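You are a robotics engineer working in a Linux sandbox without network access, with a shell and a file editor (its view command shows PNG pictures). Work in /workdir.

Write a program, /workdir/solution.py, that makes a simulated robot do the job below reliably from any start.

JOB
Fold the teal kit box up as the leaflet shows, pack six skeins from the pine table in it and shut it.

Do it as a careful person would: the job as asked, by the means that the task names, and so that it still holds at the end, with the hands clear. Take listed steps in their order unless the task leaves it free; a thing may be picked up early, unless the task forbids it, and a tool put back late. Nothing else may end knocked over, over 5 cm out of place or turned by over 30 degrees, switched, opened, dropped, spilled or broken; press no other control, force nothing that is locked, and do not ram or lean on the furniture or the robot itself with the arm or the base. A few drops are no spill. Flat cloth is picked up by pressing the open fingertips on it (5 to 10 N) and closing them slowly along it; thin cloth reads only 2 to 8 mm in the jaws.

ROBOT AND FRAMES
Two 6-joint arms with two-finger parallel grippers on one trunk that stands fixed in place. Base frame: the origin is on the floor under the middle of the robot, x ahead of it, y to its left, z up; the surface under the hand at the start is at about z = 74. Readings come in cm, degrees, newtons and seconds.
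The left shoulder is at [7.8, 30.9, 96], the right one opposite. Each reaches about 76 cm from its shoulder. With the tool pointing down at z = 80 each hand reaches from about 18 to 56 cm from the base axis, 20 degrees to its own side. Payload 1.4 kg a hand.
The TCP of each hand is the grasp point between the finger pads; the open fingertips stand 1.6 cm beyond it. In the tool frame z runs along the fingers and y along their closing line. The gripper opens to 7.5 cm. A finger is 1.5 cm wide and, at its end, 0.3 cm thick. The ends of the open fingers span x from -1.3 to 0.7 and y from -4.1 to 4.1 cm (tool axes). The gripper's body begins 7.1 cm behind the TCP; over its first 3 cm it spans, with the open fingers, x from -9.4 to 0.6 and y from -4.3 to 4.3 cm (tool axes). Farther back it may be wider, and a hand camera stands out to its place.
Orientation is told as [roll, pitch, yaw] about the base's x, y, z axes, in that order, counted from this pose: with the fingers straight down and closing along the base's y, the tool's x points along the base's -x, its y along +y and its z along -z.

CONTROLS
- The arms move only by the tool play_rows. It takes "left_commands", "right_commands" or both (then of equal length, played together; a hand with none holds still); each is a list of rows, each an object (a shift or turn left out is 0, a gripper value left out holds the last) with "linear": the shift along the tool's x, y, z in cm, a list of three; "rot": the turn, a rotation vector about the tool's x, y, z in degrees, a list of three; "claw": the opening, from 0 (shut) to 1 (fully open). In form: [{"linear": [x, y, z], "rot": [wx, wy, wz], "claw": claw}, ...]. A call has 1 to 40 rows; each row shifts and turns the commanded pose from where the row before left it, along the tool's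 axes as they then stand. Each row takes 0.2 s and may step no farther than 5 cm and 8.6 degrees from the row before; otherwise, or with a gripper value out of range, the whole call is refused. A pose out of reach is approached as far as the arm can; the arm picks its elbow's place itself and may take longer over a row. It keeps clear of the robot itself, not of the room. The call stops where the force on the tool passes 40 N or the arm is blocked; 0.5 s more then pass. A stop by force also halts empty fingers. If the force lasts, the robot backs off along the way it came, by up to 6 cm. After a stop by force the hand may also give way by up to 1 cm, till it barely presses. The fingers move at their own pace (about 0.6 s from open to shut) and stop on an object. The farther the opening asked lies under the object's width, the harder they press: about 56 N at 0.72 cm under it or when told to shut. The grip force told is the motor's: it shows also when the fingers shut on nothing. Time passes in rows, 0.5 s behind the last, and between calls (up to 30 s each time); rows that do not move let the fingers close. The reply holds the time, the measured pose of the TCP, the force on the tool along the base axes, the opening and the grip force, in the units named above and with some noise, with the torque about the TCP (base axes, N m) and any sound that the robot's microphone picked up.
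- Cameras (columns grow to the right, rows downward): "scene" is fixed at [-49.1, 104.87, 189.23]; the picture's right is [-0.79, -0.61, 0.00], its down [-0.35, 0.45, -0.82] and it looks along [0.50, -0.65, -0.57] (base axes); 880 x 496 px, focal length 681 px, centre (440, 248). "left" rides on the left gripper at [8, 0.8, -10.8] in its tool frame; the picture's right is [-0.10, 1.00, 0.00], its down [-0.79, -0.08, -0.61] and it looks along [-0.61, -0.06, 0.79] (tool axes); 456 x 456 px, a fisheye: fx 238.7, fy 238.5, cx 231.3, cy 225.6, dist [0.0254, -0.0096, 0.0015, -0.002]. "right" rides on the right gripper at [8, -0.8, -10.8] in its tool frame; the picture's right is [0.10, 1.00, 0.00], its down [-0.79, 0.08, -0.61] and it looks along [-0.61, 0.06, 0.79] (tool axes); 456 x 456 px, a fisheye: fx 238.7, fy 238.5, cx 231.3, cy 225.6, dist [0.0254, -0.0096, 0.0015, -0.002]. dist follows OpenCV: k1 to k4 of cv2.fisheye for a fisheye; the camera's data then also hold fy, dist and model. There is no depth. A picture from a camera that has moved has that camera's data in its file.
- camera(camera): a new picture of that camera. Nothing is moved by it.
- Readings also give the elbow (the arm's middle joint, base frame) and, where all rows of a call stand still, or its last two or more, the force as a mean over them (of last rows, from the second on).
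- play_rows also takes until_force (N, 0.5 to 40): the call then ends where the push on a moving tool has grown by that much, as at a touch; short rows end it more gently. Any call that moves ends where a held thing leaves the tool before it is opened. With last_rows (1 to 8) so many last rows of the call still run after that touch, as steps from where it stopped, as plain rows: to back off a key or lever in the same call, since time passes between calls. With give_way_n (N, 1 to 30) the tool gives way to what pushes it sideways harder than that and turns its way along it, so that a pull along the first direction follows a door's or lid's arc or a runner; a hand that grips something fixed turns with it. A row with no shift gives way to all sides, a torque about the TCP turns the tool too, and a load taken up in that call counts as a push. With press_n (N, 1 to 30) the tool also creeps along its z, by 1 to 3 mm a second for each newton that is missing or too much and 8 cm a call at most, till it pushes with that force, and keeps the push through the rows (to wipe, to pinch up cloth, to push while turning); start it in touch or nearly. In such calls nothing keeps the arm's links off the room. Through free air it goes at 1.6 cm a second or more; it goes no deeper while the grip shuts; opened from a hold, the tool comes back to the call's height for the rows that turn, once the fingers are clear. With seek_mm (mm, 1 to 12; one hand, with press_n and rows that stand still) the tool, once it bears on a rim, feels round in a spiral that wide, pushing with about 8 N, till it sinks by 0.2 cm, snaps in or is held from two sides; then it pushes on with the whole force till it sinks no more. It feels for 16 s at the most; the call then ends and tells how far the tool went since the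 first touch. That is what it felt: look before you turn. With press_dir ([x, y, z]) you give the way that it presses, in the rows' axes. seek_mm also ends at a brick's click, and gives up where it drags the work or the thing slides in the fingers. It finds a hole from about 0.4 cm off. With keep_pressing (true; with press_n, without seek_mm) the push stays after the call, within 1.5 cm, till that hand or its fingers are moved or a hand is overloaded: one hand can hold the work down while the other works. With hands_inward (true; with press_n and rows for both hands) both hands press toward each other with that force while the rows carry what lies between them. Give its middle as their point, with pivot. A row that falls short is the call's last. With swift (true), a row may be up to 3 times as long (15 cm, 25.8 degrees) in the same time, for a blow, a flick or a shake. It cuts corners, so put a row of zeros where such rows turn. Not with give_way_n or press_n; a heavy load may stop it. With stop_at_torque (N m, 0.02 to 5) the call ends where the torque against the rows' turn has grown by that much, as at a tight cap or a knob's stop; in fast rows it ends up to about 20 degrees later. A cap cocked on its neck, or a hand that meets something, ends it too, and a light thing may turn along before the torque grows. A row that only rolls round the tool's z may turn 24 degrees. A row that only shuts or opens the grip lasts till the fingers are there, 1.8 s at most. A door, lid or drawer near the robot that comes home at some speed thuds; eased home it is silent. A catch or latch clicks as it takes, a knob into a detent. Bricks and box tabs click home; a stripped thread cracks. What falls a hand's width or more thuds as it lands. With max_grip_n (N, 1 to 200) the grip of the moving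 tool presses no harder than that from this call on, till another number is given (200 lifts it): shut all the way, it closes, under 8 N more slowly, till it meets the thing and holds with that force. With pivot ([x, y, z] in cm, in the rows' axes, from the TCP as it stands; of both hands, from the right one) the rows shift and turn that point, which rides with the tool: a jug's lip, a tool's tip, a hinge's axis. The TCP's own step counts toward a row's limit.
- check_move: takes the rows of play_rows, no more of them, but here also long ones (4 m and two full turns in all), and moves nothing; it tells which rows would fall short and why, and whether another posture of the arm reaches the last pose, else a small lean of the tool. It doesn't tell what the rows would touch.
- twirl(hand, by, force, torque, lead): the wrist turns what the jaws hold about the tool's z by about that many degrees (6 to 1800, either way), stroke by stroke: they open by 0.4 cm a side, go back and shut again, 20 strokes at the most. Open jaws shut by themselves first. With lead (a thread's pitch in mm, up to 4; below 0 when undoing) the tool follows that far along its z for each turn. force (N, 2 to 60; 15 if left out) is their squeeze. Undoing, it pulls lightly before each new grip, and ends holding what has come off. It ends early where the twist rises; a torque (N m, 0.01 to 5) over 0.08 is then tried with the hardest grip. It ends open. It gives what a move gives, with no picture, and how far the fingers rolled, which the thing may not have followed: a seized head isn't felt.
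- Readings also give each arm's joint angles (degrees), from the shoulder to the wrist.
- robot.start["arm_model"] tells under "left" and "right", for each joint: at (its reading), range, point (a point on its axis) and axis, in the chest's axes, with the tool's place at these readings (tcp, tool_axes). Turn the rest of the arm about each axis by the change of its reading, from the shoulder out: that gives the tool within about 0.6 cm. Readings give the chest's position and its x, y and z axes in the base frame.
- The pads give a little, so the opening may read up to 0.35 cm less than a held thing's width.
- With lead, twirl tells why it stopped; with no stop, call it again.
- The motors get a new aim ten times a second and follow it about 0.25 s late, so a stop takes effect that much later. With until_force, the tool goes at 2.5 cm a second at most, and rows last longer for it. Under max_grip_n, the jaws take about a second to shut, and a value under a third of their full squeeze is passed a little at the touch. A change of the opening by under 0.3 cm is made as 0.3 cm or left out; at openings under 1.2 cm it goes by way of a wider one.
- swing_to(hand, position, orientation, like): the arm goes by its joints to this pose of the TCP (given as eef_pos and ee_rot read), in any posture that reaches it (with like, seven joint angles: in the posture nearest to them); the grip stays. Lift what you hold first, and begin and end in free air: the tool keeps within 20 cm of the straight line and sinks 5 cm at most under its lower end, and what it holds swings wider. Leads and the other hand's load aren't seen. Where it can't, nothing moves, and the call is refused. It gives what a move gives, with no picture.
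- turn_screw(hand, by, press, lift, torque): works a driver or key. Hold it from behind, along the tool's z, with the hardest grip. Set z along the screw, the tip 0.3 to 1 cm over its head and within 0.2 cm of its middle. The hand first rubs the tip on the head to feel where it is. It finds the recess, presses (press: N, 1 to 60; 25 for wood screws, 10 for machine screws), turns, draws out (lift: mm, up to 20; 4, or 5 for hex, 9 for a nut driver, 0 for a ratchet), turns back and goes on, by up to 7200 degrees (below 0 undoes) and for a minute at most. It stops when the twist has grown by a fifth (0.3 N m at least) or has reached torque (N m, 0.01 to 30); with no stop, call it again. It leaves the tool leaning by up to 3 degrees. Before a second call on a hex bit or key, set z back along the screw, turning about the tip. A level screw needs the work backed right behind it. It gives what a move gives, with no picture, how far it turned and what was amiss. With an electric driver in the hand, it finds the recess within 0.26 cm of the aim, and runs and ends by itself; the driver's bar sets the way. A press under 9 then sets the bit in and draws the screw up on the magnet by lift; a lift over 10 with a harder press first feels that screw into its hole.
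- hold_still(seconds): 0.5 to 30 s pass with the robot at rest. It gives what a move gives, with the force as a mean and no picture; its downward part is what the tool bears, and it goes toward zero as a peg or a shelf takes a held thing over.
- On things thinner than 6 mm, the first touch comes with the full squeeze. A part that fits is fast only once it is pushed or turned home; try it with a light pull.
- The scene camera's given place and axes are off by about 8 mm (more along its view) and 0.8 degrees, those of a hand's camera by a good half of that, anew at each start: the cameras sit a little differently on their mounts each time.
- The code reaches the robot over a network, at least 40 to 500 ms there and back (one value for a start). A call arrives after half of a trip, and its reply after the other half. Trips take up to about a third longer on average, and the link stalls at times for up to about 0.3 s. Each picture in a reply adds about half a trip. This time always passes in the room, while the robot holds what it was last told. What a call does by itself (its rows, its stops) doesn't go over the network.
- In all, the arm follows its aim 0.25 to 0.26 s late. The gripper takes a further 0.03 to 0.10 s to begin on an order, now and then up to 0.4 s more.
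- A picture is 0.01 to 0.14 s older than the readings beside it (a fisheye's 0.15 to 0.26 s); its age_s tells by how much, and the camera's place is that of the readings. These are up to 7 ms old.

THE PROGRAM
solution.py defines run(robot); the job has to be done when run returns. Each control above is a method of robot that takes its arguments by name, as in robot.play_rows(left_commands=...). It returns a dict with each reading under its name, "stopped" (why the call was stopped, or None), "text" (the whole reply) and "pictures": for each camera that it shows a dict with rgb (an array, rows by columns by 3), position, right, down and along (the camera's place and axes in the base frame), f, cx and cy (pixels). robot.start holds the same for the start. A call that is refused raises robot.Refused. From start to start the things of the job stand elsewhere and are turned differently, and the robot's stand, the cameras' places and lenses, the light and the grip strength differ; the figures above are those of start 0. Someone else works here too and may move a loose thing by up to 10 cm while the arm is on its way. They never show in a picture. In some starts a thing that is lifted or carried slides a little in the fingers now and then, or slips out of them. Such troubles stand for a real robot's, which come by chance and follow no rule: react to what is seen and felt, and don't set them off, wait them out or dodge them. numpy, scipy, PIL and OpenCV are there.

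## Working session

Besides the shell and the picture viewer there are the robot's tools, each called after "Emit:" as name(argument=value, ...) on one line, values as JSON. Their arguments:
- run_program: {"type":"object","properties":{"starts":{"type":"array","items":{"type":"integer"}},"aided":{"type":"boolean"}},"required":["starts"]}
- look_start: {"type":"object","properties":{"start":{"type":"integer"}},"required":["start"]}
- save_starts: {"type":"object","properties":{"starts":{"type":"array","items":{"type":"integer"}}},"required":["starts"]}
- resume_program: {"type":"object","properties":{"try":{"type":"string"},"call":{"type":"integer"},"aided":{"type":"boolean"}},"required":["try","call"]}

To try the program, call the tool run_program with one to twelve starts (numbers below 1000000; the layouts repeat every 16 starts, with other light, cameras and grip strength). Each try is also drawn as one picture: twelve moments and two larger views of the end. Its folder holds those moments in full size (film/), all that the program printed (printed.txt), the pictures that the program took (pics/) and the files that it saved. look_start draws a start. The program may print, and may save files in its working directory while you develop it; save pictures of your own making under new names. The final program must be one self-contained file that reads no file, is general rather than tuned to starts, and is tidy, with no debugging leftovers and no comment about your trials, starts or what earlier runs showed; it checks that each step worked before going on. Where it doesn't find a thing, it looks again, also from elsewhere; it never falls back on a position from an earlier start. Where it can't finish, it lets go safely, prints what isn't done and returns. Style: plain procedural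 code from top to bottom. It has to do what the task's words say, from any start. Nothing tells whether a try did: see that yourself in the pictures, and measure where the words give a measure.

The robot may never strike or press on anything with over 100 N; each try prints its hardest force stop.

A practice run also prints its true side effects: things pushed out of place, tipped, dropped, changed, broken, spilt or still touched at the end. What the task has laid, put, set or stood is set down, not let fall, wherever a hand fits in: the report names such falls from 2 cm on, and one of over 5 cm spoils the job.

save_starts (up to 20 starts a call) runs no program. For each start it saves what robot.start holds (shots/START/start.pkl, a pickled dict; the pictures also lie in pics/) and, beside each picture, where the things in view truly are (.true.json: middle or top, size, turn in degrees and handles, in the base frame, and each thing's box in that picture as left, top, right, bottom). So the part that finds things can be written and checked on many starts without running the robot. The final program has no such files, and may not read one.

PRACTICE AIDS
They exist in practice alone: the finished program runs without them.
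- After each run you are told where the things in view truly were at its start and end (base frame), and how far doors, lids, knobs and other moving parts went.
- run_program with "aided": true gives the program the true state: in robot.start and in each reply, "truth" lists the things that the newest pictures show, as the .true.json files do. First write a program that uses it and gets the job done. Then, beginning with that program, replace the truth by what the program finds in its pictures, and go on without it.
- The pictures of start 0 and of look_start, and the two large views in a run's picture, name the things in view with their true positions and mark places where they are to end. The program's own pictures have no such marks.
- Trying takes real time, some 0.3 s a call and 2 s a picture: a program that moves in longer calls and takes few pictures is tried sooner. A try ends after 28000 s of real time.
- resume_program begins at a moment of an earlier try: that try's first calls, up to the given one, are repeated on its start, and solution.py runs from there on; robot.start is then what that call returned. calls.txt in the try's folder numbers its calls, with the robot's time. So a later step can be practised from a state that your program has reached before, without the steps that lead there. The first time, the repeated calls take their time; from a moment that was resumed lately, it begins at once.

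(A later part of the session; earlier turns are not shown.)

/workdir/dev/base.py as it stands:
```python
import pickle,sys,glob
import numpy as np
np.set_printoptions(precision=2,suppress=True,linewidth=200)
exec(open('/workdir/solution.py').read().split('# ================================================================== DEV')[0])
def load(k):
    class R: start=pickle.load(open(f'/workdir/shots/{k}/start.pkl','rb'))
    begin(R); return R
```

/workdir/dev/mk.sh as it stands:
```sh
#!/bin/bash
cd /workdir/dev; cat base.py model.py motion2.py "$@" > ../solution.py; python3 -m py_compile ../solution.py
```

```bash
cd /workdir; cat src/d_motion.py; cat src/dev.py; cat mk.sh
```

```text
# ------------------------------------------------------------------ moving the hands

STIFF = np.array([80., 80, 80, 10, 10, 10])         # of the joints, in N m for each radian
DRAG = np.array([.2, .68, .42, .28, .32, .3])       # how far friction keeps a moving joint behind its command
PLAY = np.array([.16, .11, .05, .04, .08, .06])     # how far a link trails its motor
SAG = np.array([0, -.2, .17, -.13, 0, 0])           # what the arm's weight adds to the lag
OPEN = 7.5


def waypoint(s, R, point, gap=0., finger=0, push=(0, 0, 0), axes=None):
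    """A goal for a hand, told for the left hand and mirrored for the right one, in box axes unless others are given.

    The tool is turned as R with its jaws gap apart. The fingertip on the side `finger` of the tool's y (0: the point between
    the tips) is at `point`, and is to press with the force `push` on what it meets there.
    """
    axes, mirror, side = S.box if axes is None else axes, np.array([1, s, 1]), s * finger * gap / 2
    pose = axes @ frame(R * np.outer(mirror, mirror), mirror * point) @ frame(p=-Y * side)
    return SimpleNamespace(pose=pose, gap=gap, side=side, push=axes[:3, :3] @ (mirror * push))


def stance(head=0., lean=0., spin=0., tilt=0.):
    """The tool's turn: its fingers lean from straight down toward the heading `head`, spun about themselves and tilted along the pads."""
    return rot(Z * head) @ rot(-Y * lean) @ rot(Z * spin) @ DOWN @ rot(Y * tilt)


def between(a, b, share):
    return SimpleNamespace(pose=blend(a.pose, b.pose, share), gap=a.gap + (b.gap - a.gap) * share,
                           side=a.side + (b.side - a.side) * share, push=a.push + (b.push - a.push) * share)


def true_joints(s, reply=None, hand=None):
    hand = hand or S.hand[s]
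    return joints_for(s, read_pose(reply or S.reply, s)) + hand.offset - PLAY * np.clip(hand.way, -1, 1)


def true_pose(s):
    return frame(p=S.hand[s].shift) @ chain(s, true_joints(s))[0]


def fingertip(s):
    """Where the fingertip that the hand's last waypoint named has got to, in the box axes of the left hand."""
    return apply(inv(S.box) @ true_pose(s) @ TIP, Y * S.hand[s].goal.side) * [1, s, 1]


def opening(s):
    return S.reply[HAND[s] + '_opening']


def joints_at(s, pose):
    """The true joint angles for a pose of the fingertips; at the end of a joint's range, their place counts before their turn."""
    def miss(q):
        D = inv(goal) @ chain(s, q)[0] @ TIP
        return np.r_[D[:3, 3], rotvec(D[:3, :3]) / 50]

    goal = frame(p=-S.hand[s].shift) @ pose
    low, high = (S.arm[s].range + [1.5, -1.5]).T + S.hand[s].offset
    free = joints_for(s, goal @ inv(TIP))
    within = np.clip(free, low + .01, high - .01)
    return free if np.all(free == within) else least_squares(miss, within, bounds=(low, high), xtol=1e-4, max_nfev=12).x


def command_for(s, goal):
    """The pose to command for a waypoint, with allowance for the arm's errors, its friction and its give under the push."""
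    hand, q = S.hand[s], joints_at(s, goal.pose)
    hand.way = np.clip(hand.way + 3 * (q - hand.joints) / DRAG, np.minimum(hand.way, -1), np.maximum(hand.way, 1))
    hand.joints = q
    _, points, axes = chain(s, q)
    torque = np.cross(axes, apply(goal.pose, Y * goal.side) - hand.shift - points) @ goal.push / 100
    motor = q - hand.offset + SAG + DRAG * hand.way + PLAY * np.clip(hand.way, -1, 1) + np.degrees(torque / STIFF)
    return chain(s, np.clip(motor, *(S.arm[s].range + [.5, -.5]).T))[0]


def start_afresh(s):
    """Go on from where the hand is measured to be."""
    hand = S.hand[s]
    hand.sent, hand.joints = read_pose(S.reply, s), true_joints(s)
    hand.goal = SimpleNamespace(pose=true_pose(s) @ TIP, gap=hand.goal.gap, side=0., push=np.zeros(3))


def call(control, **arguments):
    S.reply = getattr(S.robot, control)(**arguments)
    S.clicks += S.reply['text'].count('click')
    return S.reply


def play(paths, carrying=False):
    """Run the hands through their lists of waypoints, which are equally long, with a row or more for each."""
    while min(map(len, paths.values())):
        rows, reached, before = {s: [] for s in paths}, [], {s: S.hand[s].goal for s in HAND}
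        for k, goals in enumerate(zip(*paths.values())):
            if len(reached) > 34:
                break
            commands = {s: command_for(s, goal) for s, goal in zip(paths, goals)}
            steps = {s: inv(S.hand[s].sent) @ commands[s] for s in paths}
            count = 1 + int(max(max(np.linalg.norm(rotvec(D[:3, :3])) / 8.4, np.linalg.norm(D[:3, 3]) / 4.8) for D in steps.values()))
            for s, goal in zip(paths, goals):
                for n in range(count):
                    D = inv(blend(np.eye(4), steps[s], n / count)) @ blend(np.eye(4), steps[s], (n + 1) / count)
                    rows[s].append({'linear': D[:3, 3].tolist(), 'rot': rotvec(D[:3, :3]).tolist(), 'claw': min(goal.gap / OPEN, 1.)})
                S.hand[s].sent, S.hand[s].goal = commands[s], goal
            reached += [k + 1] * count
        reply = call('play_rows', **{HAND[s] + '_commands': rows[s] for s in paths})
        stop, done = reply['stopped'] or '', reached[-1]
        for s in HAND:
            if stop or HAND[s] + ' hand out of reach' in reply['text']:
                start_afresh(s)
        if 'held thing' in stop and not carrying:
            # Card that the jaws only brush counts as a held thing, so both hands take up their ways again.
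            done = reached[int(stop.split('row ')[1].split()[0]) - 1] - 1
            paths = {s: paths.get(s) or [before[s]] * max(map(len, paths.values())) for s in HAND}
        elif stop or 'hand out of reach' in reply['text']:
            raise Mishap(stop or 'a hand fell short')
        paths = {s: path[done:] for s, path in paths.items()}


def move(routes, speed=15., carrying=False):
    """Move hands in straight lines through equally many waypoints, at up to `speed` cm a second."""
    paths, last = {s: [] for s in routes}, [S.hand[s].goal for s in routes]
    for goals in zip(*routes.values()):
        count = 1 + int(max(max(np.linalg.norm(a.pose[:3, 3] - b.pose[:3, 3]) / (.2 * speed), abs(a.gap - b.gap) / 2.5,
                                np.linalg.norm(rotvec(a.pose[:3, :3].T @ b.pose[:3, :3])) / min(7.5, .8 * speed),
                                np.linalg.norm(a.push - b.push) / 5) for a, b in zip(last, goals)))
        for s, a, b in zip(routes, last, goals):
            paths[s] += [between(a, b, (n + 1) / count) for n in range(count)]
        last = goals
    play(paths, carrying)


def go(s, *goals, speed=15., carrying=False):
    move({s: goals}, speed, carrying)


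def travel(s, goal, speed=25., carrying=False):
    """Move through free air in a straight line, turning the wrist the way round that its joints allow."""
    start = S.hand[s].goal
    first, last = joints_at(s, start.pose), joints_at(s, goal.pose)
    route = [between(start, goal, share) for share in (1 / 3, 2 / 3)]
    for k, step in enumerate(route):
        step.pose[:3, :3] = chain(s, first + (last - first) * (k + 1) / 3)[0][:3, :3]
    go(s, *route, goal, goal, speed=speed, carrying=carrying)


def settle(s, tolerance=.15):
    """Bring a free hand closer to its waypoint than friction has left it."""
    hand = S.hand[s]
    for _ in range(3):
        if np.linalg.norm((true_pose(s) @ TIP - hand.goal.pose)[:3, 3]) < tolerance:
            return
        miss = hand.joints - true_joints(s)
        give = joints_for(s, hand.sent) - joints_for(s, read_pose(S.reply, s)) - SAG
        hand.way = np.where(np.abs(miss) > .08, np.sign(miss) * np.clip(np.sign(miss) * give / DRAG, 1, 3), hand.way)
        play({s: [hand.goal]})


def grip(s, gap=0., force=200):
    """Set the jaws and wait for them; they press with `force` at the most."""
    goal = S.hand[s].goal
    S.hand[s].goal = SimpleNamespace(**{**vars(goal), 'gap': gap})
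    if call('play_rows', **{HAND[s] + '_commands': [{'claw': gap / OPEN}]}, max_grip_n=force)['stopped']:
        goals = {side: [S.hand[side].goal] for side in HAND}
        for side in HAND:
            start_afresh(side)
        move(goals)


def wait(seconds):
    call('hold_still', seconds=seconds)


def rise(s, height, gap=None, out=0.):
    """Stop pressing and go up till the fingertips are this high over the table, and `out` farther from the robot."""
    goal = S.hand[s].goal
    lift = Z * max(0, TABLE + height - goal.pose[2, 3]) + X * out
    go(s, *[SimpleNamespace(pose=frame(p=way) @ goal.pose, gap=goal.gap if gap is None else gap, side=0., push=np.zeros(3))
            for way in (0 * lift, lift)])


def sink(s, height):
    """Go straight down till the fingertips are this high over the table, or something holds the hand up."""
    goal = S.hand[s].goal
    for drop in np.arange(goal.pose[2, 3] - TABLE - height, 0, -.7)[::-1]:
        go(s, SimpleNamespace(**{**vars(goal), 'pose': frame(p=-drop * Z) @ goal.pose}), speed=5)
        if (true_pose(s) @ TIP - S.hand[s].goal.pose)[2, 3] > .8:
            return


MIDDLE = on_table(39, 0)


def home(s):
    travel(s, waypoint(s, stance(-90, 0, 60), [-7, 27, 19], OPEN, axes=MIDDLE))
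    sent = S.hand[s].sent       # rows are steps, and one that fell a little short isn't told; this sets the command outright
    call('swing_to', hand=HAND[s], position=sent[:3, 3].tolist(),
         orientation=Rotation.from_matrix(sent[:3, :3] @ DOWN).as_euler('xyz', degrees=True).tolist())




# ================================================================== DEV ONLY
import pickle, sys, glob, traceback
DEV = SimpleNamespace(calls=0, shots=[], ang={}, box=None, skeins=[], quiet=0, seen={}, n=0, track=[])
NAMES = {'front wall': 'front', 'wall top': 'rim', 'inner wall': 'inner', 'back wall': 'back', 'lid': 'lid', 'lid flap': 'flap'}
for _s in HAND:
    NAMES.update({HAND[_s] + ' side': ('side', _s), HAND[_s] + ' front ear': ('front ear', _s), HAND[_s] + ' back ear': ('back ear', _s), HAND[_s] + ' lid wing': ('wing', _s)})
def short(n): return n if isinstance(n, str) else {'side': 's', 'front ear': 'fe', 'back ear': 'be', 'wing': 'w'}[n[0]] + 'RL'[n[1] > 0]
def fmt(v, d=1): return ','.join(f'{x:.{d}f}' for x in np.ravel(v))
def log(*a):
    with open('log.txt', 'a') as f: print(*a, file=f)
def truth(r):
    DEV.seen = {}
    for t in r.get('truth', []):
        if t['name'] == 'teal kit box': DEV.box = t['centre'] + [t['yaw'] + 90, t['tilt']]
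        elif t['name'][13:] in NAMES: DEV.seen[NAMES[t['name'][13:]]] = t['now']
    sk = [t['centre'] + [t['tilt']] for t in r.get('truth', []) if t['name'] == 'skein']
    DEV.skeins = sk
    for t in r.get('truth', []):
        for n, d in (('lid', 11.1), ('lid flap', 19.4)):
            if t['name'] == 'teal kit box ' + n and 'back' not in DEV.seen and DEV.box and DEV.box[4] < 3:
                p = apply(inv(on_table(DEV.box[0], DEV.box[1], DEV.box[3])), t['centre'])
                c = apply(panel_frames({**DEV.ang, **DEV.seen, 'back': 0})[INDEX[NAMES[n]]], [6.9 + d, 0, .125])
                DEV.seen['back'] = np.degrees(np.angle(complex(p[0] - 6.9, p[2] - .125) / complex(c[0] - 6.9, c[2] - .125)))
    DEV.changed = {n: a for n, a in DEV.seen.items() if abs(a - DEV.ang.get(n, 0)) > .7}
    DEV.ang.update(DEV.changed)
def felt(s):
    h = S.hand[s]; q = joints_for(s, read_pose(S.reply, s)); give = joints_for(s, h.sent) - q - SAG
    T, pts, axs = chain(s, q); J = np.cross(axs, apply(T @ TIP, Y * h.goal.side) - pts) / 100
    return S.box[:3, :3].T @ np.linalg.lstsq(np.degrees(J / STIFF[:, None]) / DRAG[:, None], give / DRAG - np.clip(h.way, -1, 1) * .7, rcond=None)[0] * [1, s, 1]
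def where():
    st = [f for f in traceback.extract_stack()[:-1] if f.name not in ('call', 'play', 'move', 'go', 'w_call', 'w_play', 'picture', 'w_picture', '<lambda>', 'w_look', 'where', '<listcomp>', '<dictcomp>')]
    return '<'.join(f'{f.name}:{f.lineno}' if i < 1 or st[-1].name in ('travel', 'rise', 'wait', 'grip', 'settle') else f.name for i, f in enumerate(st[::-1][:2]))
def state(hands):
    out = []
    for s in hands:
        h = S.hand[s]; e = S.box[:3, :3].T @ (true_pose(s) @ TIP - h.goal.pose)[:3, 3] * [1, s, 1]
        out.append(f'{"RL"[s > 0]} {fmt(fingertip(s), 2)} e{fmt(e)} F{fmt(felt(s), 0)} o{opening(s):.1f}')
    return ' '.join(out)
def tstate():
    b = DEV.box and fmt(DEV.box)
    out = ('' if b == getattr(DEV, 'lastbox', 0) else f'box {b} ') + ' '.join(f'{short(n)}={a:.0f}' for n, a in DEV.changed.items())
    DEV.lastbox = b
    return out
_call = call
def w_call(control, **a):
    r = _call(control, **a); DEV.calls += 1; truth(r)
    extra = [l for l in r['text'].split('\n') if l and not l.startswith(('time', 'left_', 'right_', 'chest', 'left joints', 'right joints', 'stops so'))]
    if control == 'swing_to': pass
    elif control != 'camera':
        hands = [s for s in HAND if HAND[s] + '_commands' in a] or [s for s in HAND if S.hand[s].goal.pose[2, 3] < 89] or HAND
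        log(DEV.calls, where(), state(hands), '|', tstate())
        for s in hands: h = S.hand[s]; DEV.track.append(dict(s=s, at=where(), want=h.joints.copy(), got=true_joints(s), read=joints_for(s, read_pose(r, s)), sent=joints_for(s, h.sent), way=h.way.copy(), push=h.goal.push, stop=r['stopped']))
    elif DEV.changed: log(DEV.calls, 'camera |', tstate())
    if extra: log('   TEXT', extra)
    return r
call = w_call
def photo(s):
    r = S.robot.camera(camera=HAND[s]); DEV.calls += 1; truth(r); DEV.pic = r['pictures'][HAND[s]]
    if DEV.changed: log(DEV.calls, 'camera |', tstate())
    return DEV.pic
_picture = picture
def w_picture(s):
    view, camera = _picture(s)
    DEV.shots.append(dict(s=s, call=DEV.calls, at=where(), pic=DEV.pic, camera=camera, box=S.box, angles=dict(S.angles), tbox=DEV.box, ang={**DEV.ang, **DEV.seen}, skeins=DEV.skeins))
    return view, camera
picture = w_picture
_look = look
def w_look(s, free=(), *a):
    ok = _look(s, free, *a); DEV.shots[-1].update(after=S.box, angles_after=dict(S.angles), free=free)
    log(f'   LOOK#{len(DEV.shots) - 1}', 'RL'[s > 0], where(), ok, fmt([*S.box[:2, 3], heading_of(S.box)]), 'true', DEV.box and fmt(DEV.box),
        *[f'{short(n)}={S.angles.get(n, 0):.1f}({DEV.seen.get(n, DEV.ang.get(n, 0)):.1f}{"" if n in DEV.seen else "?"})' for n in free], f'fit {DEV.fit.matched}/{DEV.fit.share:.2f}/{DEV.fit.astray:.2f}/{DEV.fit.spread[:2].max():.2f}')
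    return ok
look = w_look
_fit_card = fit_card
def fit_card(*a, **k):
    DEV.fit = _fit_card(*a, **k); return DEV.fit
_back_off = back_off
def back_off():
    log('   BACKOFF', repr(sys.exc_info()[1])); _back_off()
_find_skeins = find_skeins
def find_skeins(n):
    f = _find_skeins(n); log('   SKEINS', *[fmt(p[:2]) for p in f]); return f
_packed = packed_skeins
def packed_skeins(s):
    f = _packed(s); log('   INSIDE', *[fmt(p) for p in f], 'true', *[fmt(np.r_[apply(inv(on_table(DEV.box[0], DEV.box[1], DEV.box[3])), p[:3]) - Z * 1.35, p[3]]) for p in DEV.skeins if DEV.box and in_box(apply(inv(S.box), p[:3]))]); return f
_best = best_grasp
def best_grasp(s, place, others):
    g = _best(s, place, others); log('   GRASP', fmt(place), fmt(g)); return g
_fit_hands = fit_hands
def fit_hands(sights, touches):
    before = [fmt((frame(p=S.hand[s].shift) @ chain(s, q + S.hand[s].offset)[0] @ TIP)[2, 3] - TABLE, 2) for s in HAND for q in touches[s]]
    w = _fit_hands(sights, touches); log('   CAL', [len(v) for v in sights.values()], before, f'{w:.2f}', fmt([*S.box[:2, 3], heading_of(S.box)]), *[fmt(np.r_[h.offset, h.shift]) for h in S.hand.values()]); return w
_joints_at = joints_at
def joints_at(s, pose):
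    q = _joints_at(s, pose); D = inv(frame(p=S.hand[s].shift) @ chain(s, q)[0] @ TIP) @ pose
    if sys._getframe(1).f_code.co_name == 'command_for' and (np.linalg.norm(D[:3, 3]) > .2 or np.linalg.norm(rotvec(D[:3, :3])) > 3) and DEV.n != DEV.calls:
        DEV.n = DEV.calls; log('   LIMIT', 'RL'[s > 0], fmt(q - S.hand[s].offset, 0), fmt([np.linalg.norm(D[:3, 3]), np.linalg.norm(rotvec(D[:3, :3]))]))
    return q
def plain(v):
    return v
def mark(tag):
    log('MARK', tag, 'call', DEV.calls, 'time', S.reply['time'], '|', ' '.join(f'{short(n)}={a:.0f}' for n, a in DEV.ang.items() if abs(a) > .7))
    pickle.dump((tag, {k: v for k, v in vars(S).items() if k != 'robot'} | {'reply': {k: v for k, v in S.reply.items() if k != 'pictures'}},
                 {k: v for k, v in vars(DEV).items() if k not in ('shots', 'fit', 'pic', 'track')}), open(f'state_{tag}.pkl', 'wb'))
def run(robot):
    steps = [f for f, _ in STEPS]; names = [f.__name__ for f in steps]; first = 0
    if robot.start['time'] > 0:
        r = robot.start
        for f in sorted(glob.glob('/workdir/runs/*/state_*.pkl'))[::-1]:
            try: d = pickle.load(open(f, 'rb'))
            except Exception: continue
            if isinstance(d, tuple) and abs(d[1]['reply']['time'] - r['time']) < 1.5 and all(np.allclose(d[1]['reply'][h + '_eef_pos'], r[h + '_eef_pos'], atol=.05) for h in HAND.values()):
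                vars(S).update(d[1]); vars(DEV).update(d[2]); S.robot = robot; log('resumed', f); first = names.index(d[0].replace('failed_', '')) + ('failed' not in d[0])
                if 'failed' in d[0]:
                    S.angles.update(DEV.ang); S.box = on_table(DEV.box[0], DEV.box[1], DEV.box[3])
                    for s in HAND: rise(s, 22); home(s)
                break
        else: return log('NO STATE')
    else:
        begin(robot); truth(robot.start)
    try:
        for f in steps[first:first + 1 if UNTIL == 'one' else names.index(UNTIL) + 1 if UNTIL else None]:
            f(); mark(f.__name__)
        log('FINISHED')
    except (GiveUp, Mishap, robot.Refused) as e:
        log('GAVE UP', repr(e)); print('GAVE UP', repr(e)); mark('failed_' + f.__name__)
    finally:
        pickle.dump(DEV.shots, open('shots.pkl', 'wb')); pickle.dump(DEV.track, open('track.pkl', 'wb'))
#!/bin/bash
# mk.sh [dev [UNTIL]] : build solution.py from src
cd /workdir; cat src/[a-z]_*.py > /tmp/all.py 2>/dev/null
cat $(ls src/[a-su-z]_*.py) > solution.py
if [ "$1" = dev ]; then cat src/dev.py >> solution.py; echo "UNTIL = '$2'" >> solution.py; fi
python3 -m py_compile solution.py && wc -l solution.py
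```

```bash
cd /workdir; sed -n 495,640p runs/090_start65/log.txt | cut -c1-230
```

```text
MARK fold_flap call 566 time 1032.1 | sR=90 beR=90 feR=90 sL=90 feL=90 beL=89 back=43 front=89 rim=83 inner=96 wR=93 wL=91 lid=1 flap=54
567 travel:579<take_front:1339 R -6.45,7.06,9.76 e-0.1,0.1,-0.2 F-0,0,1 o4.0 | 
   LOOK#64 R confirm_place:1022<take_front True 31.5,0.2,-0.4 true 31.6,0.1,74.1,0.0,0.0 fit 95/0.67/0.00/0.12
569 take_front:1341<slide R -6.59,7.03,3.00 e-0.2,0.0,0.0 F0,0,1 o4.0 | 
570 take_front:1342<slide R -6.52,7.08,2.85 e-0.2,0.1,-0.1 F-0,1,1 o1.2 | 
571 grip:598<take_front:1343 R -6.56,7.04,2.85 e-0.2,0.0,-0.1 F-0,1,1 o0.9 | box 31.5,0.1,74.2,0.0,0.0 inner=98
572 slide:1363<work R -3.51,7.49,2.88 e-0.2,0.3,-0.1 F-0,-0,0 o0.9 | box 34.6,-0.3,74.2,-1.0,0.0 
573 release_front:1354<slide R -6.31,7.12,10.13 e0.0,0.1,0.1 F-0,-0,-1 o3.5 | box 34.7,-0.3,74.1,-1.0,0.0 inner=97
574 travel:579<home:630 R -2.58,27.03,18.88 e-0.1,0.0,-0.1 F0,-0,1 o7.5 | 
576 travel:579<inspect:792 R -0.14,8.04,17.99 e-0.1,0.0,-0.0 F-0,0,1 o7.5 | lid=0
   LOOK#65 R inspect:793<check True 34.6,-0.3,-0.7 true 34.7,-0.3,74.1,-1.0,0.0 fit 166/0.72/0.00/0.13
578 travel:579<home:630 R -2.50,26.85,19.02 e-0.3,0.1,0.0 F0,-0,1 o7.5 | 
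580 travel:579<inspect:792 L -0.16,7.99,17.88 e-0.1,-0.0,-0.1 F-0,0,2 o7.5 | 
582 wait:606<look:773 L -0.15,7.99,17.88 e-0.1,-0.0,-0.1 F-0,0,2 o7.5 R -2.51,26.86,19.02 e-0.3,0.1,0.0 F0,-0,1 o7.5 | 
584 wait:606<look:773 L -0.15,7.98,17.88 e-0.1,-0.0,-0.1 F-0,0,2 o7.5 R -2.52,26.86,19.02 e-0.3,0.1,0.0 F0,-0,1 o7.5 | 
586 wait:606<look:773 L -0.15,7.97,17.89 e-0.1,-0.0,-0.1 F-0,0,2 o7.5 R -2.52,26.86,19.02 e-0.3,0.1,0.0 F0,-0,1 o7.5 | 
588 wait:606<look:773 L -0.14,7.97,17.89 e-0.0,-0.0,-0.1 F-0,0,2 o7.5 R -2.52,26.86,19.02 e-0.3,0.1,0.0 F0,-0,1 o7.5 | 
   LOOK#66 L inspect:793<packed_skeins True 34.4,-0.3,0.1 true 34.7,-0.3,74.1,-1.0,0.0 fit 181/0.83/0.00/0.13
589 travel:579<packed_skeins:827 L 4.56,5.97,16.02 e0.1,-0.0,0.0 F-0,0,-0 o7.5 | 
   LIMIT L 41,57,33,86,89,40 0.0,3.7
591 travel:579<packed_skeins:827 L 4.44,-3.03,16.17 e-0.1,-0.0,0.2 F-0,-0,-2 o7.5 | 
593 travel:579<home:630 L -2.43,27.39,19.03 e-0.0,0.0,0.0 F-0,-0,1 o7.5 | 
   INSIDE true
595 travel:579<find_skeins:814 L 0.59,23.31,18.98 e0.0,-0.0,-0.0 F-0,-0,0 o7.5 | 
597 travel:579<home:630 L -2.42,27.29,18.96 e-0.0,-0.1,-0.0 F0,0,0 o7.5 | 
599 travel:579<find_skeins:814 R 0.47,22.65,18.90 e-0.1,-0.0,-0.1 F0,-0,1 o7.5 | 
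601 travel:579<home:630 R -2.52,26.80,19.05 e-0.0,0.1,0.0 F-0,-0,1 o7.5 | 
   SKEINS 29.8,24.0 36.8,24.0 36.9,-27.5 43.9,23.9 44.2,-25.7 51.8,-22.6
603 travel:579<take_skein:934 L 9.65,24.25,8.21 e-0.2,0.1,-0.1 F0,-0,-1 o7.5 | 
   GRASP 44.0,23.8,74.0 7.5,20.0,0.0
605 travel:579<grasp_skein:921 L 9.88,24.14,8.23 e-0.1,0.0,-0.1 F-0,0,0 o7.5 | 
606 grasp_skein:922<take_skein L 9.80,24.16,4.29 e-0.2,0.0,-0.0 F0,-0,-1 o7.5 | 
607 grasp_skein:924<take_skein L 9.74,24.17,1.29 e-0.2,0.0,-0.0 F0,-0,-1 o7.5 | 
608 grip:598<grasp_skein:925 L 9.68,24.22,1.08 e-0.3,0.1,-0.2 F-0,-0,1 o4.6 | 
609 grasp_skein:928<take_skein L 9.99,24.17,4.70 e-0.0,0.0,0.1 F-0,-0,1 o4.6 | 
610 lay_in:1550<pack L 3.14,15.47,6.96 e-0.0,-0.0,0.1 F-0,0,-0 o4.6 | 
611 lay_in:1553<pack L 2.97,5.75,6.84 e-0.2,0.1,-0.0 F-0,0,2 o4.6 | 
612 lay_in:1554<pack L 2.97,5.77,4.55 e-0.2,0.1,-0.0 F0,0,-0 o4.6 | 
613 settle:591<lay_in:1555 L 2.92,5.78,4.30 e-0.2,0.1,-0.2 F-0,0,1 o4.6 | 
614 settle:591<lay_in:1555 L 3.09,5.78,4.50 e-0.1,0.1,-0.0 F0,-0,1 o4.6 | 
615 lay_in:1556<pack L 3.02,5.80,1.51 e-0.1,0.1,0.1 F0,-0,-1 o4.6 | 
616 grip:598<release_skein:944 L 3.07,5.88,1.47 e-0.1,0.2,0.0 F0,-0,-1 o5.6 | box 34.6,0.0,74.1,-1.0,0.0 
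617 rise:613<release_skein:945 L 3.22,5.84,9.10 e0.1,0.1,0.1 F-0,-0,1 o5.6 | 
618 rise:613<pack:1581 L 3.22,5.84,14.07 e0.1,0.1,0.1 F-0,-0,1 o5.6 | 
619 travel:579<inspect:792 L -0.04,7.95,18.04 e-0.0,-0.0,0.0 F-0,-0,1 o7.3 | 
   LOOK#72 L inspect:793<packed_skeins True 34.4,-0.0,0.1 true 34.6,0.0,74.1,-1.0,0.0 fit 169/0.79/0.00/0.13
621 travel:579<packed_skeins:827 L 4.46,6.02,16.02 e-0.0,0.0,0.0 F-0,0,1 o7.3 | 
   LIMIT L 41,57,34,86,89,40 0.0,3.3
623 travel:579<packed_skeins:827 L 4.33,-3.14,16.07 e-0.2,-0.1,0.1 F0,-0,-1 o7.3 | 
625 travel:579<home:630 L -2.37,27.06,18.93 e-0.0,0.0,-0.1 F-0,-0,0 o7.3 | 
   INSIDE 3.0,5.8,0.0 true 2.6,5.8,0.2,0.0
627 travel:579<find_skeins:814 L 0.58,23.14,18.95 e-0.1,0.1,-0.1 F-0,-0,0 o7.3 | 
629 travel:579<home:630 L -2.37,27.03,19.07 e-0.0,0.0,0.1 F0,0,0 o7.3 | 
631 travel:579<find_skeins:814 R 0.46,23.07,18.90 e-0.1,0.1,-0.1 F0,-0,2 o7.5 | 
633 travel:579<home:630 R -2.49,27.14,19.02 e-0.0,0.2,0.0 F-0,-0,1 o7.5 | 
   SKEINS 29.7,24.0 36.7,24.0 37.0,-27.5 44.2,-25.7 51.9,-22.6
635 travel:579<take_skein:934 R 17.67,22.69,8.45 e-0.1,0.1,0.1 F0,-0,-0 o7.5 | 
   GRASP 52.0,-22.7,74.0 7.5,20.0,0.0
637 travel:579<grasp_skein:921 R 17.78,22.82,8.41 e-0.1,0.1,0.1 F-0,0,0 o7.5 | 
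638 grasp_skein:922<take_skein R 17.83,22.86,4.36 e-0.1,0.1,0.1 F-0,0,1 o7.5 | 
639 grasp_skein:924<take_skein R 17.88,22.88,1.35 e-0.1,0.1,0.1 F-0,0,0 o7.5 | 
640 grip:598<grasp_skein:925 R 17.62,22.95,1.08 e-0.3,0.2,-0.2 F-0,-0,1 o0.1 | 
   BACKOFF Mishap('no skein in the jaws')
641 rise:613<back_off:850 L -2.40,27.05,19.06 e-0.1,0.0,0.1 F0,-0,1 o7.3 | 
642 rise:613<back_off:850 R 17.62,22.96,1.07 e-0.3,0.2,-0.2 F-0,-0,1 o1.3 | 
643 rise:613<back_off:855 L -2.51,27.13,23.88 e-0.2,0.1,-0.1 F0,-0,4 o7.3 | 
644 travel:579<home:630 L -2.39,27.06,18.88 e-0.0,0.0,-0.1 F-0,-0,1 o7.3 | 
646 rise:613<back_off:855 R 17.90,22.87,16.89 e-0.0,0.1,-0.1 F-1,0,2 o1.3 | 
647 travel:579<home:630 R -2.59,27.02,19.13 e-0.1,0.0,0.1 F-0,-0,-0 o7.5 | 
649 travel:579<inspect:792 R -0.11,7.90,17.98 e-0.1,-0.1,-0.0 F0,0,-1 o7.5 | 
   LOOK#78 R inspect:793<packed_skeins True 34.6,0.0,-0.7 true 34.6,0.0,74.1,-1.0,0.0 fit 167/0.74/0.00/0.13
651 travel:579<packed_skeins:827 R 4.57,5.98,16.00 e0.1,-0.0,0.0 F-0,0,-0 o7.5 | 
653 travel:579<packed_skeins:827 R 4.43,-3.17,16.14 e-0.1,-0.2,0.1 F0,-0,-1 o7.5 | 
655 travel:579<home:630 R -2.25,27.24,19.18 e0.0,0.2,0.2 F-0,-0,-1 o7.5 | 
   INSIDE 2.6,5.8,0.2 true 2.6,5.8,0.2,0.0
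657 travel:579<find_skeins:814 L 0.11,23.04,18.92 e-0.0,0.1,-0.1 F-0,-0,1 o7.3 | 
659 travel:579<home:630 L -2.89,26.91,19.07 e0.0,-0.0,0.1 F-0,0,-1 o7.3 | 
661 travel:579<find_skeins:814 R 0.68,23.04,18.91 e-0.0,0.0,-0.1 F0,-0,0 o7.5 | 
663 travel:579<home:630 R -2.39,27.20,18.99 e-0.1,0.1,-0.0 F0,-0,1 o7.5 | 
   SKEINS 29.7,24.0 36.7,24.0 36.9,-27.5 44.1,-25.7 54.9,-15.0
665 travel:579<take_skein:934 R 20.93,14.81,8.51 e0.1,-0.0,0.2 F-0,0,1 o7.5 | 
   GRASP 55.2,-14.9,74.0 7.5,20.0,0.0
667 travel:579<grasp_skein:921 R 21.06,14.71,8.32 e-0.1,0.0,0.0 F-0,0,1 o7.5 | 
668 grasp_skein:922<take_skein R 21.17,14.69,4.51 e-0.0,0.0,0.2 F-0,0,0 o7.5 | box 34.0,0.4,74.1,1.0,0.0 back=39
669 grasp_skein:924<take_skein R 21.15,14.60,1.38 e-0.0,-0.1,0.1 F-0,0,0 o7.5 | box 34.0,0.4,74.1,2.0,0.0 
670 grip:598<grasp_skein:925 R 21.04,14.71,1.07 e-0.1,0.0,-0.2 F-1,0,1 o4.7 | 
671 grasp_skein:928<take_skein R 21.12,14.70,4.54 e-0.1,0.0,-0.1 F-0,-0,1 o4.7 | 
672 rise:613<lay_in:1552 R 21.17,14.70,6.79 e-0.0,0.0,-0.1 F-0,-0,1 o4.7 | 
673 lay_in:1553<pack R 2.98,5.69,6.93 e-0.2,-0.0,0.1 F0,0,0 o4.7 | box 33.4,1.5,74.1,5.0,0.0 
674 lay_in:1554<pack R 3.24,5.36,5.09 e0.1,-0.3,0.5 F1,0,-3 o4.7 | box 33.5,1.4,74.1,5.0,0.0 sR=89
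675 settle:591<lay_in:1555 R 3.20,5.29,5.04 e0.1,-0.4,0.5 F1,0,-5 o4.7 | 
676 settle:591<lay_in:1555 R 3.22,5.35,5.00 e0.1,-0.4,0.4 F1,0,-6 o4.7 | box 33.5,1.4,74.2,5.0,0.0 
677 settle:591<lay_in:1555 R 3.22,5.41,4.97 e0.1,-0.3,0.4 F2,0,-7 o4.7 | box 33.5,1.4,74.3,5.0,1.0 
678 lay_in:1556<pack R 3.22,5.31,4.78 e0.1,-0.4,3.3 F8,-3,-25 o4.7 | box 33.5,1.4,74.1,5.0,0.0 
679 grip:598<release_skein:944 R 3.24,7.23,3.70 e0.1,1.5,2.2 F5,-4,-21 o5.7 | box 34.4,-1.1,74.1,-3.0,0.0 
   TEXT ['stopped in row 1 (right hand): the force on the tool passed its limit at 43 N (the readings are from after the stop); the commanded pose is now the measured one']
680 grip:602<release_skein:944 L -2.82,26.97,19.03 e0.1,0.0,0.0 F-0,-0,0 o7.3 R 3.30,6.47,2.93 e0.2,0.8,1.5 F3,-3,-15 o5.7 | 
681 rise:613<release_skein:945 R 3.36,5.68,9.36 e0.2,-0.0,0.4 F-1,0,1 o5.7 | lid=-1
682 rise:613<pack:1581 R 3.31,5.80,14.36 e0.2,0.1,0.4 F-1,0,1 o5.7 | 
683 travel:579<inspect:792 R 0.12,7.85,18.23 e0.0,-0.1,0.2 F-0,0,1 o7.5 | 
   LOOK#84 R inspect:793<packed_skeins True 34.3,-1.1,-3.6 true 34.4,-1.1,74.1,-3.0,0.0 fit 140/0.60/0.01/0.13
685 travel:579<packed_skeins:827 R 4.56,6.00,16.25 e0.1,-0.0,0.3 F-0,0,-0 o7.5 | 
687 travel:579<packed_skeins:827 R 4.48,-3.22,16.33 e-0.0,-0.2,0.3 F-0,0,-0 o7.5 | 
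689 travel:579<home:630 R -0.66,26.18,19.07 e-0.0,0.2,0.1 F-0,-0,2 o7.5 | 
   INSIDE 3.7,-7.0,0.0 true 2.5,0.1,1.4,72.0 3.4,-7.0,0.2,0.0
691 travel:579<find_skeins:814 L -0.79,24.13,19.00 e0.0,0.0,-0.0 F-0,-0,-0 o7.3 | 
693 travel:579<home:630 L -4.05,27.95,19.07 e-0.0,0.0,0.1 F0,-0,-1 o7.3 | 
695 travel:579<find_skeins:814 R 2.11,21.95,18.93 e0.0,0.1,-0.1 F-0,-0,0 o7.5 | 
697 travel:579<home:630 R -0.68,26.15,19.03 e-0.0,0.2,0.0 F-0,-0,1 o7.5 | 
699 travel:579<find_skeins:814 L 14.50,19.08,16.97 e-0.0,0.0,-0.0 F-1,0,2 o7.3 | 
701 travel:579<home:630 L -3.95,27.88,18.99 e0.1,-0.0,-0.0 F-0,0,1 o7.3 | 
703 travel:579<find_skeins:814 R 16.66,14.85,16.91 e-0.0,-0.0,-0.1 F-0,0,1 o7.5 | 
705 travel:579<home:630 R -0.69,25.93,19.02 e-0.0,-0.1,0.0 F-0,0,0 o7.5 | 
707 travel:579<find_skeins:814 L -3.62,20.88,16.97 e-0.0,-0.0,-0.0 F0,-0,0 o7.3 | 
709 travel:579<home:630 L -4.02,27.93,19.00 e0.0,0.0,-0.0 F-0,-0,1 o7.3 | 
711 travel:579<find_skeins:814 R -1.11,18.98,16.98 e-0.0,-0.0,-0.0 F0,-0,0 o7.5 | 
713 travel:579<home:630 R -0.66,25.96,19.11 e-0.0,-0.0,0.1 F-0,0,-1 o7.5 | 
715 travel:579<find_skeins:814 L 10.13,7.69,18.15 e-0.1,-0.1,0.2 F-0,0,0 o7.3 | 
717 travel:579<home:630 L -4.04,28.05,19.14 e-0.0,0.1,0.1 F-0,-0,0 o7.3 | 
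719 travel:579<find_skeins:814 R 10.99,4.30,18.08 e-0.0,0.1,0.1 F-0,-0,-0 o7.5 | 
721 travel:579<home:630 R -0.74,26.19,19.07 e-0.1,0.2,0.1 F-0,-0,1 o7.5 | 
723 travel:579<find_skeins:814 L -0.76,24.03,18.92 e0.0,-0.1,-0.1 F-0,0,0 o7.3 | 
725 travel:579<home:630 L -4.02,27.77,19.03 e0.0,-0.1,0.0 F-0,0,0 o7.3 | 
727 travel:579<find_skeins:814 R 1.96,21.80,18.94 e-0.1,-0.0,-0.1 F0,0,1 o7.5 | 
729 travel:579<home:630 R -0.61,25.95,19.03 e0.0,-0.0,0.0 F-0,0,-0 o7.5 | 
731 travel:579<find_skeins:814 L 14.44,19.08,17.00 e-0.1,0.0,-0.0 F-1,0,2 o7.3 | 
733 travel:579<home:630 L -4.24,27.96,19.08 e-0.2,0.1,0.1 F0,-0,1 o7.3 | 
735 travel:579<find_skeins:814 R 16.66,14.97,17.20 e-0.0,0.1,0.2 F0,-0,-1 o7.5 | 
737 travel:579<home:630 R -0.71,25.94,19.05 e-0.1,-0.0,0.0 F-0,0,-0 o7.5 | 
739 travel:579<find_skeins:814 L -3.58,20.86,16.99 e0.0,-0.1,-0.0 F-0,0,0 o7.3 | 
741 travel:579<home:630 L -4.08,27.92,19.11 e-0.0,0.0,0.1 F0,0,-1 o7.3 | 
743 travel:579<find_skeins:814 R -0.98,19.09,16.89 e0.1,0.1,-0.1 F-0,-0,-1 o7.5 | 
745 travel:579<home:630 R -0.74,26.01,19.07 e-0.1,0.0,0.1 F0,0,-0 o7.5 | 
747 travel:579<find_skeins:814 L 10.06,7.61,18.05 e-0.2,-0.2,0.1 F-0,0,1 o7.3 | 
749 travel:579<home:630 L -4.12,27.93,19.03 e-0.1,0.0,0.0 F-0,-0,1 o7.3 | 
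751 travel:579<find_skeins:814 R 10.74,4.03,18.02 e-0.3,-0.2,0.0 F0,0,1 o7.5 | 
753 travel:579<home:630 R -0.69,26.02,19.14 e-0.0,0.0,0.1 F-0,0,-1 o7.5 | 
   SKEINS 29.7,24.0 36.8,24.0 37.0,-27.5 44.2,-25.7
755 travel:579<take_skein:934 L 1.08,25.20,8.23 e-0.2,-0.0,-0.1 F0,-0,-1 o7.3 | 
   GRASP 36.9,23.9,74.0 7.5,20.0,0.0
757 travel:579<grasp_skein:921 L 1.20,25.19,8.08 e-0.2,0.0,-0.2 F-0,0,2 o7.3 | 
758 grasp_skein:922<take_skein L 1.18,25.15,4.16 e-0.2,-0.0,-0.1 F-0,-0,1 o7.3 | 
759 grasp_skein:924<take_skein L 1.23,25.14,1.26 e-0.2,-0.0,-0.0 F0,-0,-0 o7.3 | 
760 grip:598<grasp_skein:925 L 1.05,25.17,1.10 e-0.3,-0.0,-0.2 F-0,-0,2 o4.7 | 
761 grasp_skein:928<take_skein L 1.43,25.15,4.67 e0.0,-0.0,0.1 F-0,-0,1 o4.7 | 
762 lay_in:1550<pack L 2.98,15.50,6.74 e-0.2,-0.0,-0.1 F-0,0,1 o4.7 | 
```

```bash
cd /workdir; for f in runs/0[89]*_start*/log.txt; do awk -v f=$f '/MARK/{m=$2} /GRASP/{g=$2; if(p){print f, m, "from", from, "next", g, sk; p=0}} /SKEINS/{sk=$0} /BACKOFF.*(no skein|not where)/{p=1; from=g " " $0}' $f; done | sed 's/runs.//; s/.log.txt//; s/BACKOFF Mishap//' | cut -c1-260; ls dev x; cat dev/dry2.py
```

```text
082_start26 fold_flap from 44.8,26.4,74.0    ('no skein in the jaws') next 40.0,22.5,74.0    SKEINS 29.7,-29.1 30.4,-22.4 36.5,27.1 39.9,22.5
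082_start27 fold_flap from 50.7,26.9,74.0    ('the skein is not where it was') next 37.2,-15.5,74.0    SKEINS 29.5,-32.7 29.9,-25.9 30.6,31.9 37.1,-15.1 39.4,32.2
082_start30 fold_flap from 47.3,-21.7,74.0    ('no skein in the jaws') next 53.2,19.9,74.0    SKEINS 29.9,24.1 30.1,-23.1 36.6,24.0 39.3,-24.5 46.7,-31.2 52.9,19.8
083_start17  from 45.3,20.5,74.0    ('no skein in the jaws') next 58.2,20.9,74.0    SKEINS 29.7,24.1 36.7,25.2 37.0,-27.5 44.2,-25.7 51.9,-22.7 57.6,20.9
083_start32  from 67.4,16.0,74.0    ('no skein in the jaws') next 61.9,19.0,74.0    SKEINS 29.8,19.9 35.1,-28.8 36.8,20.0 42.3,-30.3 52.6,-27.7 60.8,19.1
083_start36  from     ('the skein is not where it was') next 53.6,15.0,74.0    SKEINS 39.2,-27.7 47.5,-34.2 53.7,14.9 56.2,-32.1 62.2,10.9 65.1,3.3
083_start41 fold_flap from 49.8,-31.0,74.0    ('no skein in the jaws') next 57.8,-27.8,74.0    SKEINS 33.5,-28.2 35.6,23.8 41.4,-27.7 46.3,21.5 57.5,-27.7
083_start48  from 67.4,16.1,74.0    ('no skein in the jaws') next 73.3,13.0,74.0    SKEINS 29.8,20.1 35.0,-28.7 37.0,20.0 42.3,-30.2 52.5,-27.6 72.8,13.2
085_start55 fold_flap from 23.3,-20.8,74.0    ('no skein in the jaws') next 29.8,-17.1,74.0    SKEINS 29.5,-15.8
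085_start56 fold_flap from 37.0,19.9,74.0    ('no skein in the jaws') next 42.5,15.3,74.0    SKEINS 27.9,-31.1 29.6,20.1 35.5,-33.1 42.1,15.5
085_start59 fold_flap from 30.3,-19.1,74.0    ('no skein in the jaws') next 36.8,-20.0,74.0    SKEINS 29.9,-26.1 29.9,-32.9 30.6,31.9 36.8,-19.6 39.4,32.1
089_start53  from 29.9,20.0,74.0    ('the skein is not where it was') next 28.7,-29.3,74.0    SKEINS 28.7,-29.3
090_start61 fold_flap from 47.5,-27.0,74.0    ('no skein in the jaws') next 44.3,-34.1,74.0    SKEINS 27.8,-26.9 30.2,24.2 37.0,24.0 39.0,-27.5 44.2,-34.1
090_start65 fold_flap from 52.0,-22.7,74.0    ('no skein in the jaws') next 55.2,-14.9,74.0    SKEINS 29.7,24.0 36.7,24.0 36.9,-27.5 44.1,-25.7 54.9,-15.0
090_start66 fold_flap from 37.2,20.2,74.0    ('no skein in the jaws') next 42.4,13.4,74.0    SKEINS 27.2,-29.3 29.9,20.2 36.7,-28.8 42.3,13.6
dev:
L.sh
base.py
calfit.py
coll.py
dry.py
dry2.py
e0.py
e1.py
e10.py
e11.py
e12.py
e2.py
e3.py
e4.py
e5.py
e6.py
e7.py
e8.py
e9.py
edges.py
f1.py
f2.py
f3.py
f4.py
f5.py
f6.py
fitflat.py
geo.py
kfit.py
last.sh
log.txt
marks.sh
mk.sh
model.py
motion0.py
motion1.py
motion2.py
plan.py
prof.py
relook.py
shots.pkl
show.py
state_front.pkl
state_half.pkl
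state_rolled.pkl
sum.sh
tips.py
v.sh
view.py

x:
c1.py
c2.py
drop.py
lift.py
maps.py
maps2.py
plat.py
touch.py
# exec after base.py : dry run of steps with limits and clearances
from scipy.spatial import cKDTree
import traceback
def hand_spheres(gap):
    out = []
    for d in (0.15, 1, 2, 3, 4, 5.2, 6.5, 7.5):
        t = np.interp(d, [0, 2, 4, 5.5, 8], [.3, .7, 1.4, 2.6, 2.7]); w = np.interp(d, [0, 2, 4, 6, 7, 8], [1.4, 3, 5, 8.5, 10, 10])
        for x in np.linspace(.7 - t / 2, .7 - w + t / 2, 5):
            out += [(x, s * (gap / 2 + t / 2), 1.6 - d, t / 2, 0) for s in (1, -1)]
    out += [(x, y, -8.4, 1.3, 1) for x in np.linspace(-8.1, -.7, 5) for y in (-3, -1, 1, 3)]
    out += [(-4.4, 0, z, 3., 1) for z in (-11, -13, -15, -17, -19)]
    out += [(x, 0, -11.5, 1.2, 2) for x in (0, 2, 4, 6)] + [(9, 0, -12.2, 2.9, 2)]
    return np.array(out)
def spheres(s, q, gap):
    T, p, a = chain(s, q); T = frame(p=S.hand[s].shift) @ T; p = p + S.hand[s].shift
    H = hand_spheres(gap); H[:, :3] = apply(T, H[:, :3])
    w = apply(T, [-4.4, 0, 0]); w = w + T[:3, 2] * ((p[4] - w) @ T[:3, 2])
    c = lambda i: p[i] + a[i] * ((w - p[i]) @ a[i])
    out5 = a[4] * np.sign(a[4] @ (p[4] - w))
    more = [np.r_[w + out5 * d, 3.3, 3] for d in (0, 4, 6.5)] + [np.r_[c(3) + (c(2) - c(3)) * k, 3.8, 4] for k in np.linspace(0, 1, 8)]
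    return np.r_[H, more]
PART = ['finger', 'body', 'cam', 'j5', 'fore']
def panel_points(angles, skip=('floor',)):
    F = panel_frames(angles); out = []
    for n, (par, _, _, poly) in PANELS.items():
        if n in skip: continue
        poly = np.array(poly, np.float32); lo, hi = poly.min(0), poly.max(0)
        g = np.array([(x, y) for x in np.linspace(lo[0], hi[0], int((hi[0] - lo[0]) / .7) + 2) for y in np.linspace(lo[1], hi[1], int((hi[1] - lo[1]) / .7) + 2)
                      if cv2.pointPolygonTest(poly, (float(x), float(y)), True) > -.05])
        p = apply(F[INDEX[n]], np.c_[g, np.full(len(g), .125)])
        out.append(p[p[:, 2] > .6])
    return np.concatenate(out)
DRY = SimpleNamespace(rows=[], all=False, track={1: [], -1: []})
def play(paths, carrying=False):
    at = [f for f in traceback.extract_stack()[:-1] if f.name not in ('move', 'go', 'play', 'travel', 'rise', 'let_go', 'grip')][-1]
    m = dict(lim=(99,), hands=(99,), plat=(99,), tab=(99,), miss=(0,), ymax=(0,))
    for goals in zip(*paths.values()):
        for s, g in zip(paths, goals):
            h = S.hand[s]; h.goal = g; h.joints = joints_at(s, g.pose); h.X = spheres(s, h.joints, g.gap); DRY.track[s].append(h.X)
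            D = inv(frame(p=h.shift) @ chain(s, h.joints)[0] @ TIP) @ g.pose
            m['miss'] = max(m['miss'], (np.linalg.norm(rotvec(D[:3, :3])) + 10 * np.linalg.norm(D[:3, 3]),))
            q = h.joints - h.offset; lim = np.minimum(q - S.arm[s].range[:, 0], S.arm[s].range[:, 1] - q)
            m['lim'] = min(m['lim'], (lim.min(), f'j{lim.argmin() + 1}'))
            Y_ = h.X[h.X[:, 4] > 0]; z = Y_[:, 2] - Y_[:, 3] - TABLE; m['tab'] = min(m['tab'], (z.min(), PART[int(Y_[z.argmin(), 4])]))
            d = np.linalg.norm(np.maximum(np.abs(h.X[:, :3] - [0, 0, 87.5]) - [15, 38, 2.5], 0), axis=1) - h.X[:, 3]; m['plat'] = min(m['plat'], (d.min(), PART[int(h.X[d.argmin(), 4])]))
            low = h.X[h.X[:, 2] - h.X[:, 3] < 85]
            if s > 0 and len(low): m['ymax'] = max(m['ymax'], ((low[:, 1] + low[:, 3]).max(),))
        A, B = S.hand[1].X, S.hand[-1].X
        D = np.linalg.norm(A[:, None, :3] - B[None, :, :3], axis=2) - A[:, None, 3] - B[None, :, 3]; i, j = np.unravel_index(D.argmin(), D.shape)
        m['hands'] = min(m['hands'], (D.min(), PART[int(A[i, 4])] + '/' + PART[int(B[j, 4])]))
    bad = [k for k, lo in (('lim', 3), ('hands', 4), ('plat', 5), ('tab', 3.2)) if m[k][0] < lo] + ['miss'] * int(m['miss'][0] > 1) + ['ymax'] * int(m['ymax'][0] > 28)
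    if bad or DRY.all: print('  ', ''.join('RL'[s > 0] for s in paths), f'{at.name}:{at.lineno}', *[f'{k}={m[k][0]:.1f}{m[k][1] if len(m[k]) > 1 else ""}' for k in (m if DRY.all else bad)])
def call(control, **a): return dict(stopped=None)
def fingertip(s): return apply(inv(S.box) @ S.hand[s].goal.pose, Y * S.hand[s].goal.side) * [1, s, 1]
def opening(s): return S.hand[s].goal.gap
def settle(*a): pass
def look(*a): return True
def work(what, action, check, tries=3): action(); check()
def dry(x=40, y=0, **angles):
    load(0); S.box = S.place = on_table(x, y); S.angles = dict(angles); DRY.track = {1: [], -1: []}
    for s in HAND:
        h = S.hand[s]; h.offset = np.array([0, .7, -.7, -3.3, 0, 0]); h.shift = np.array([-1.5, 0, 0]); h.sent = np.eye(4)
        h.goal = waypoint(s, stance(-90, 0, 60), [-7, 27, 19], OPEN, axes=MIDDLE); h.joints = joints_at(s, h.goal.pose); h.X = spheres(s, h.joints, OPEN)
```

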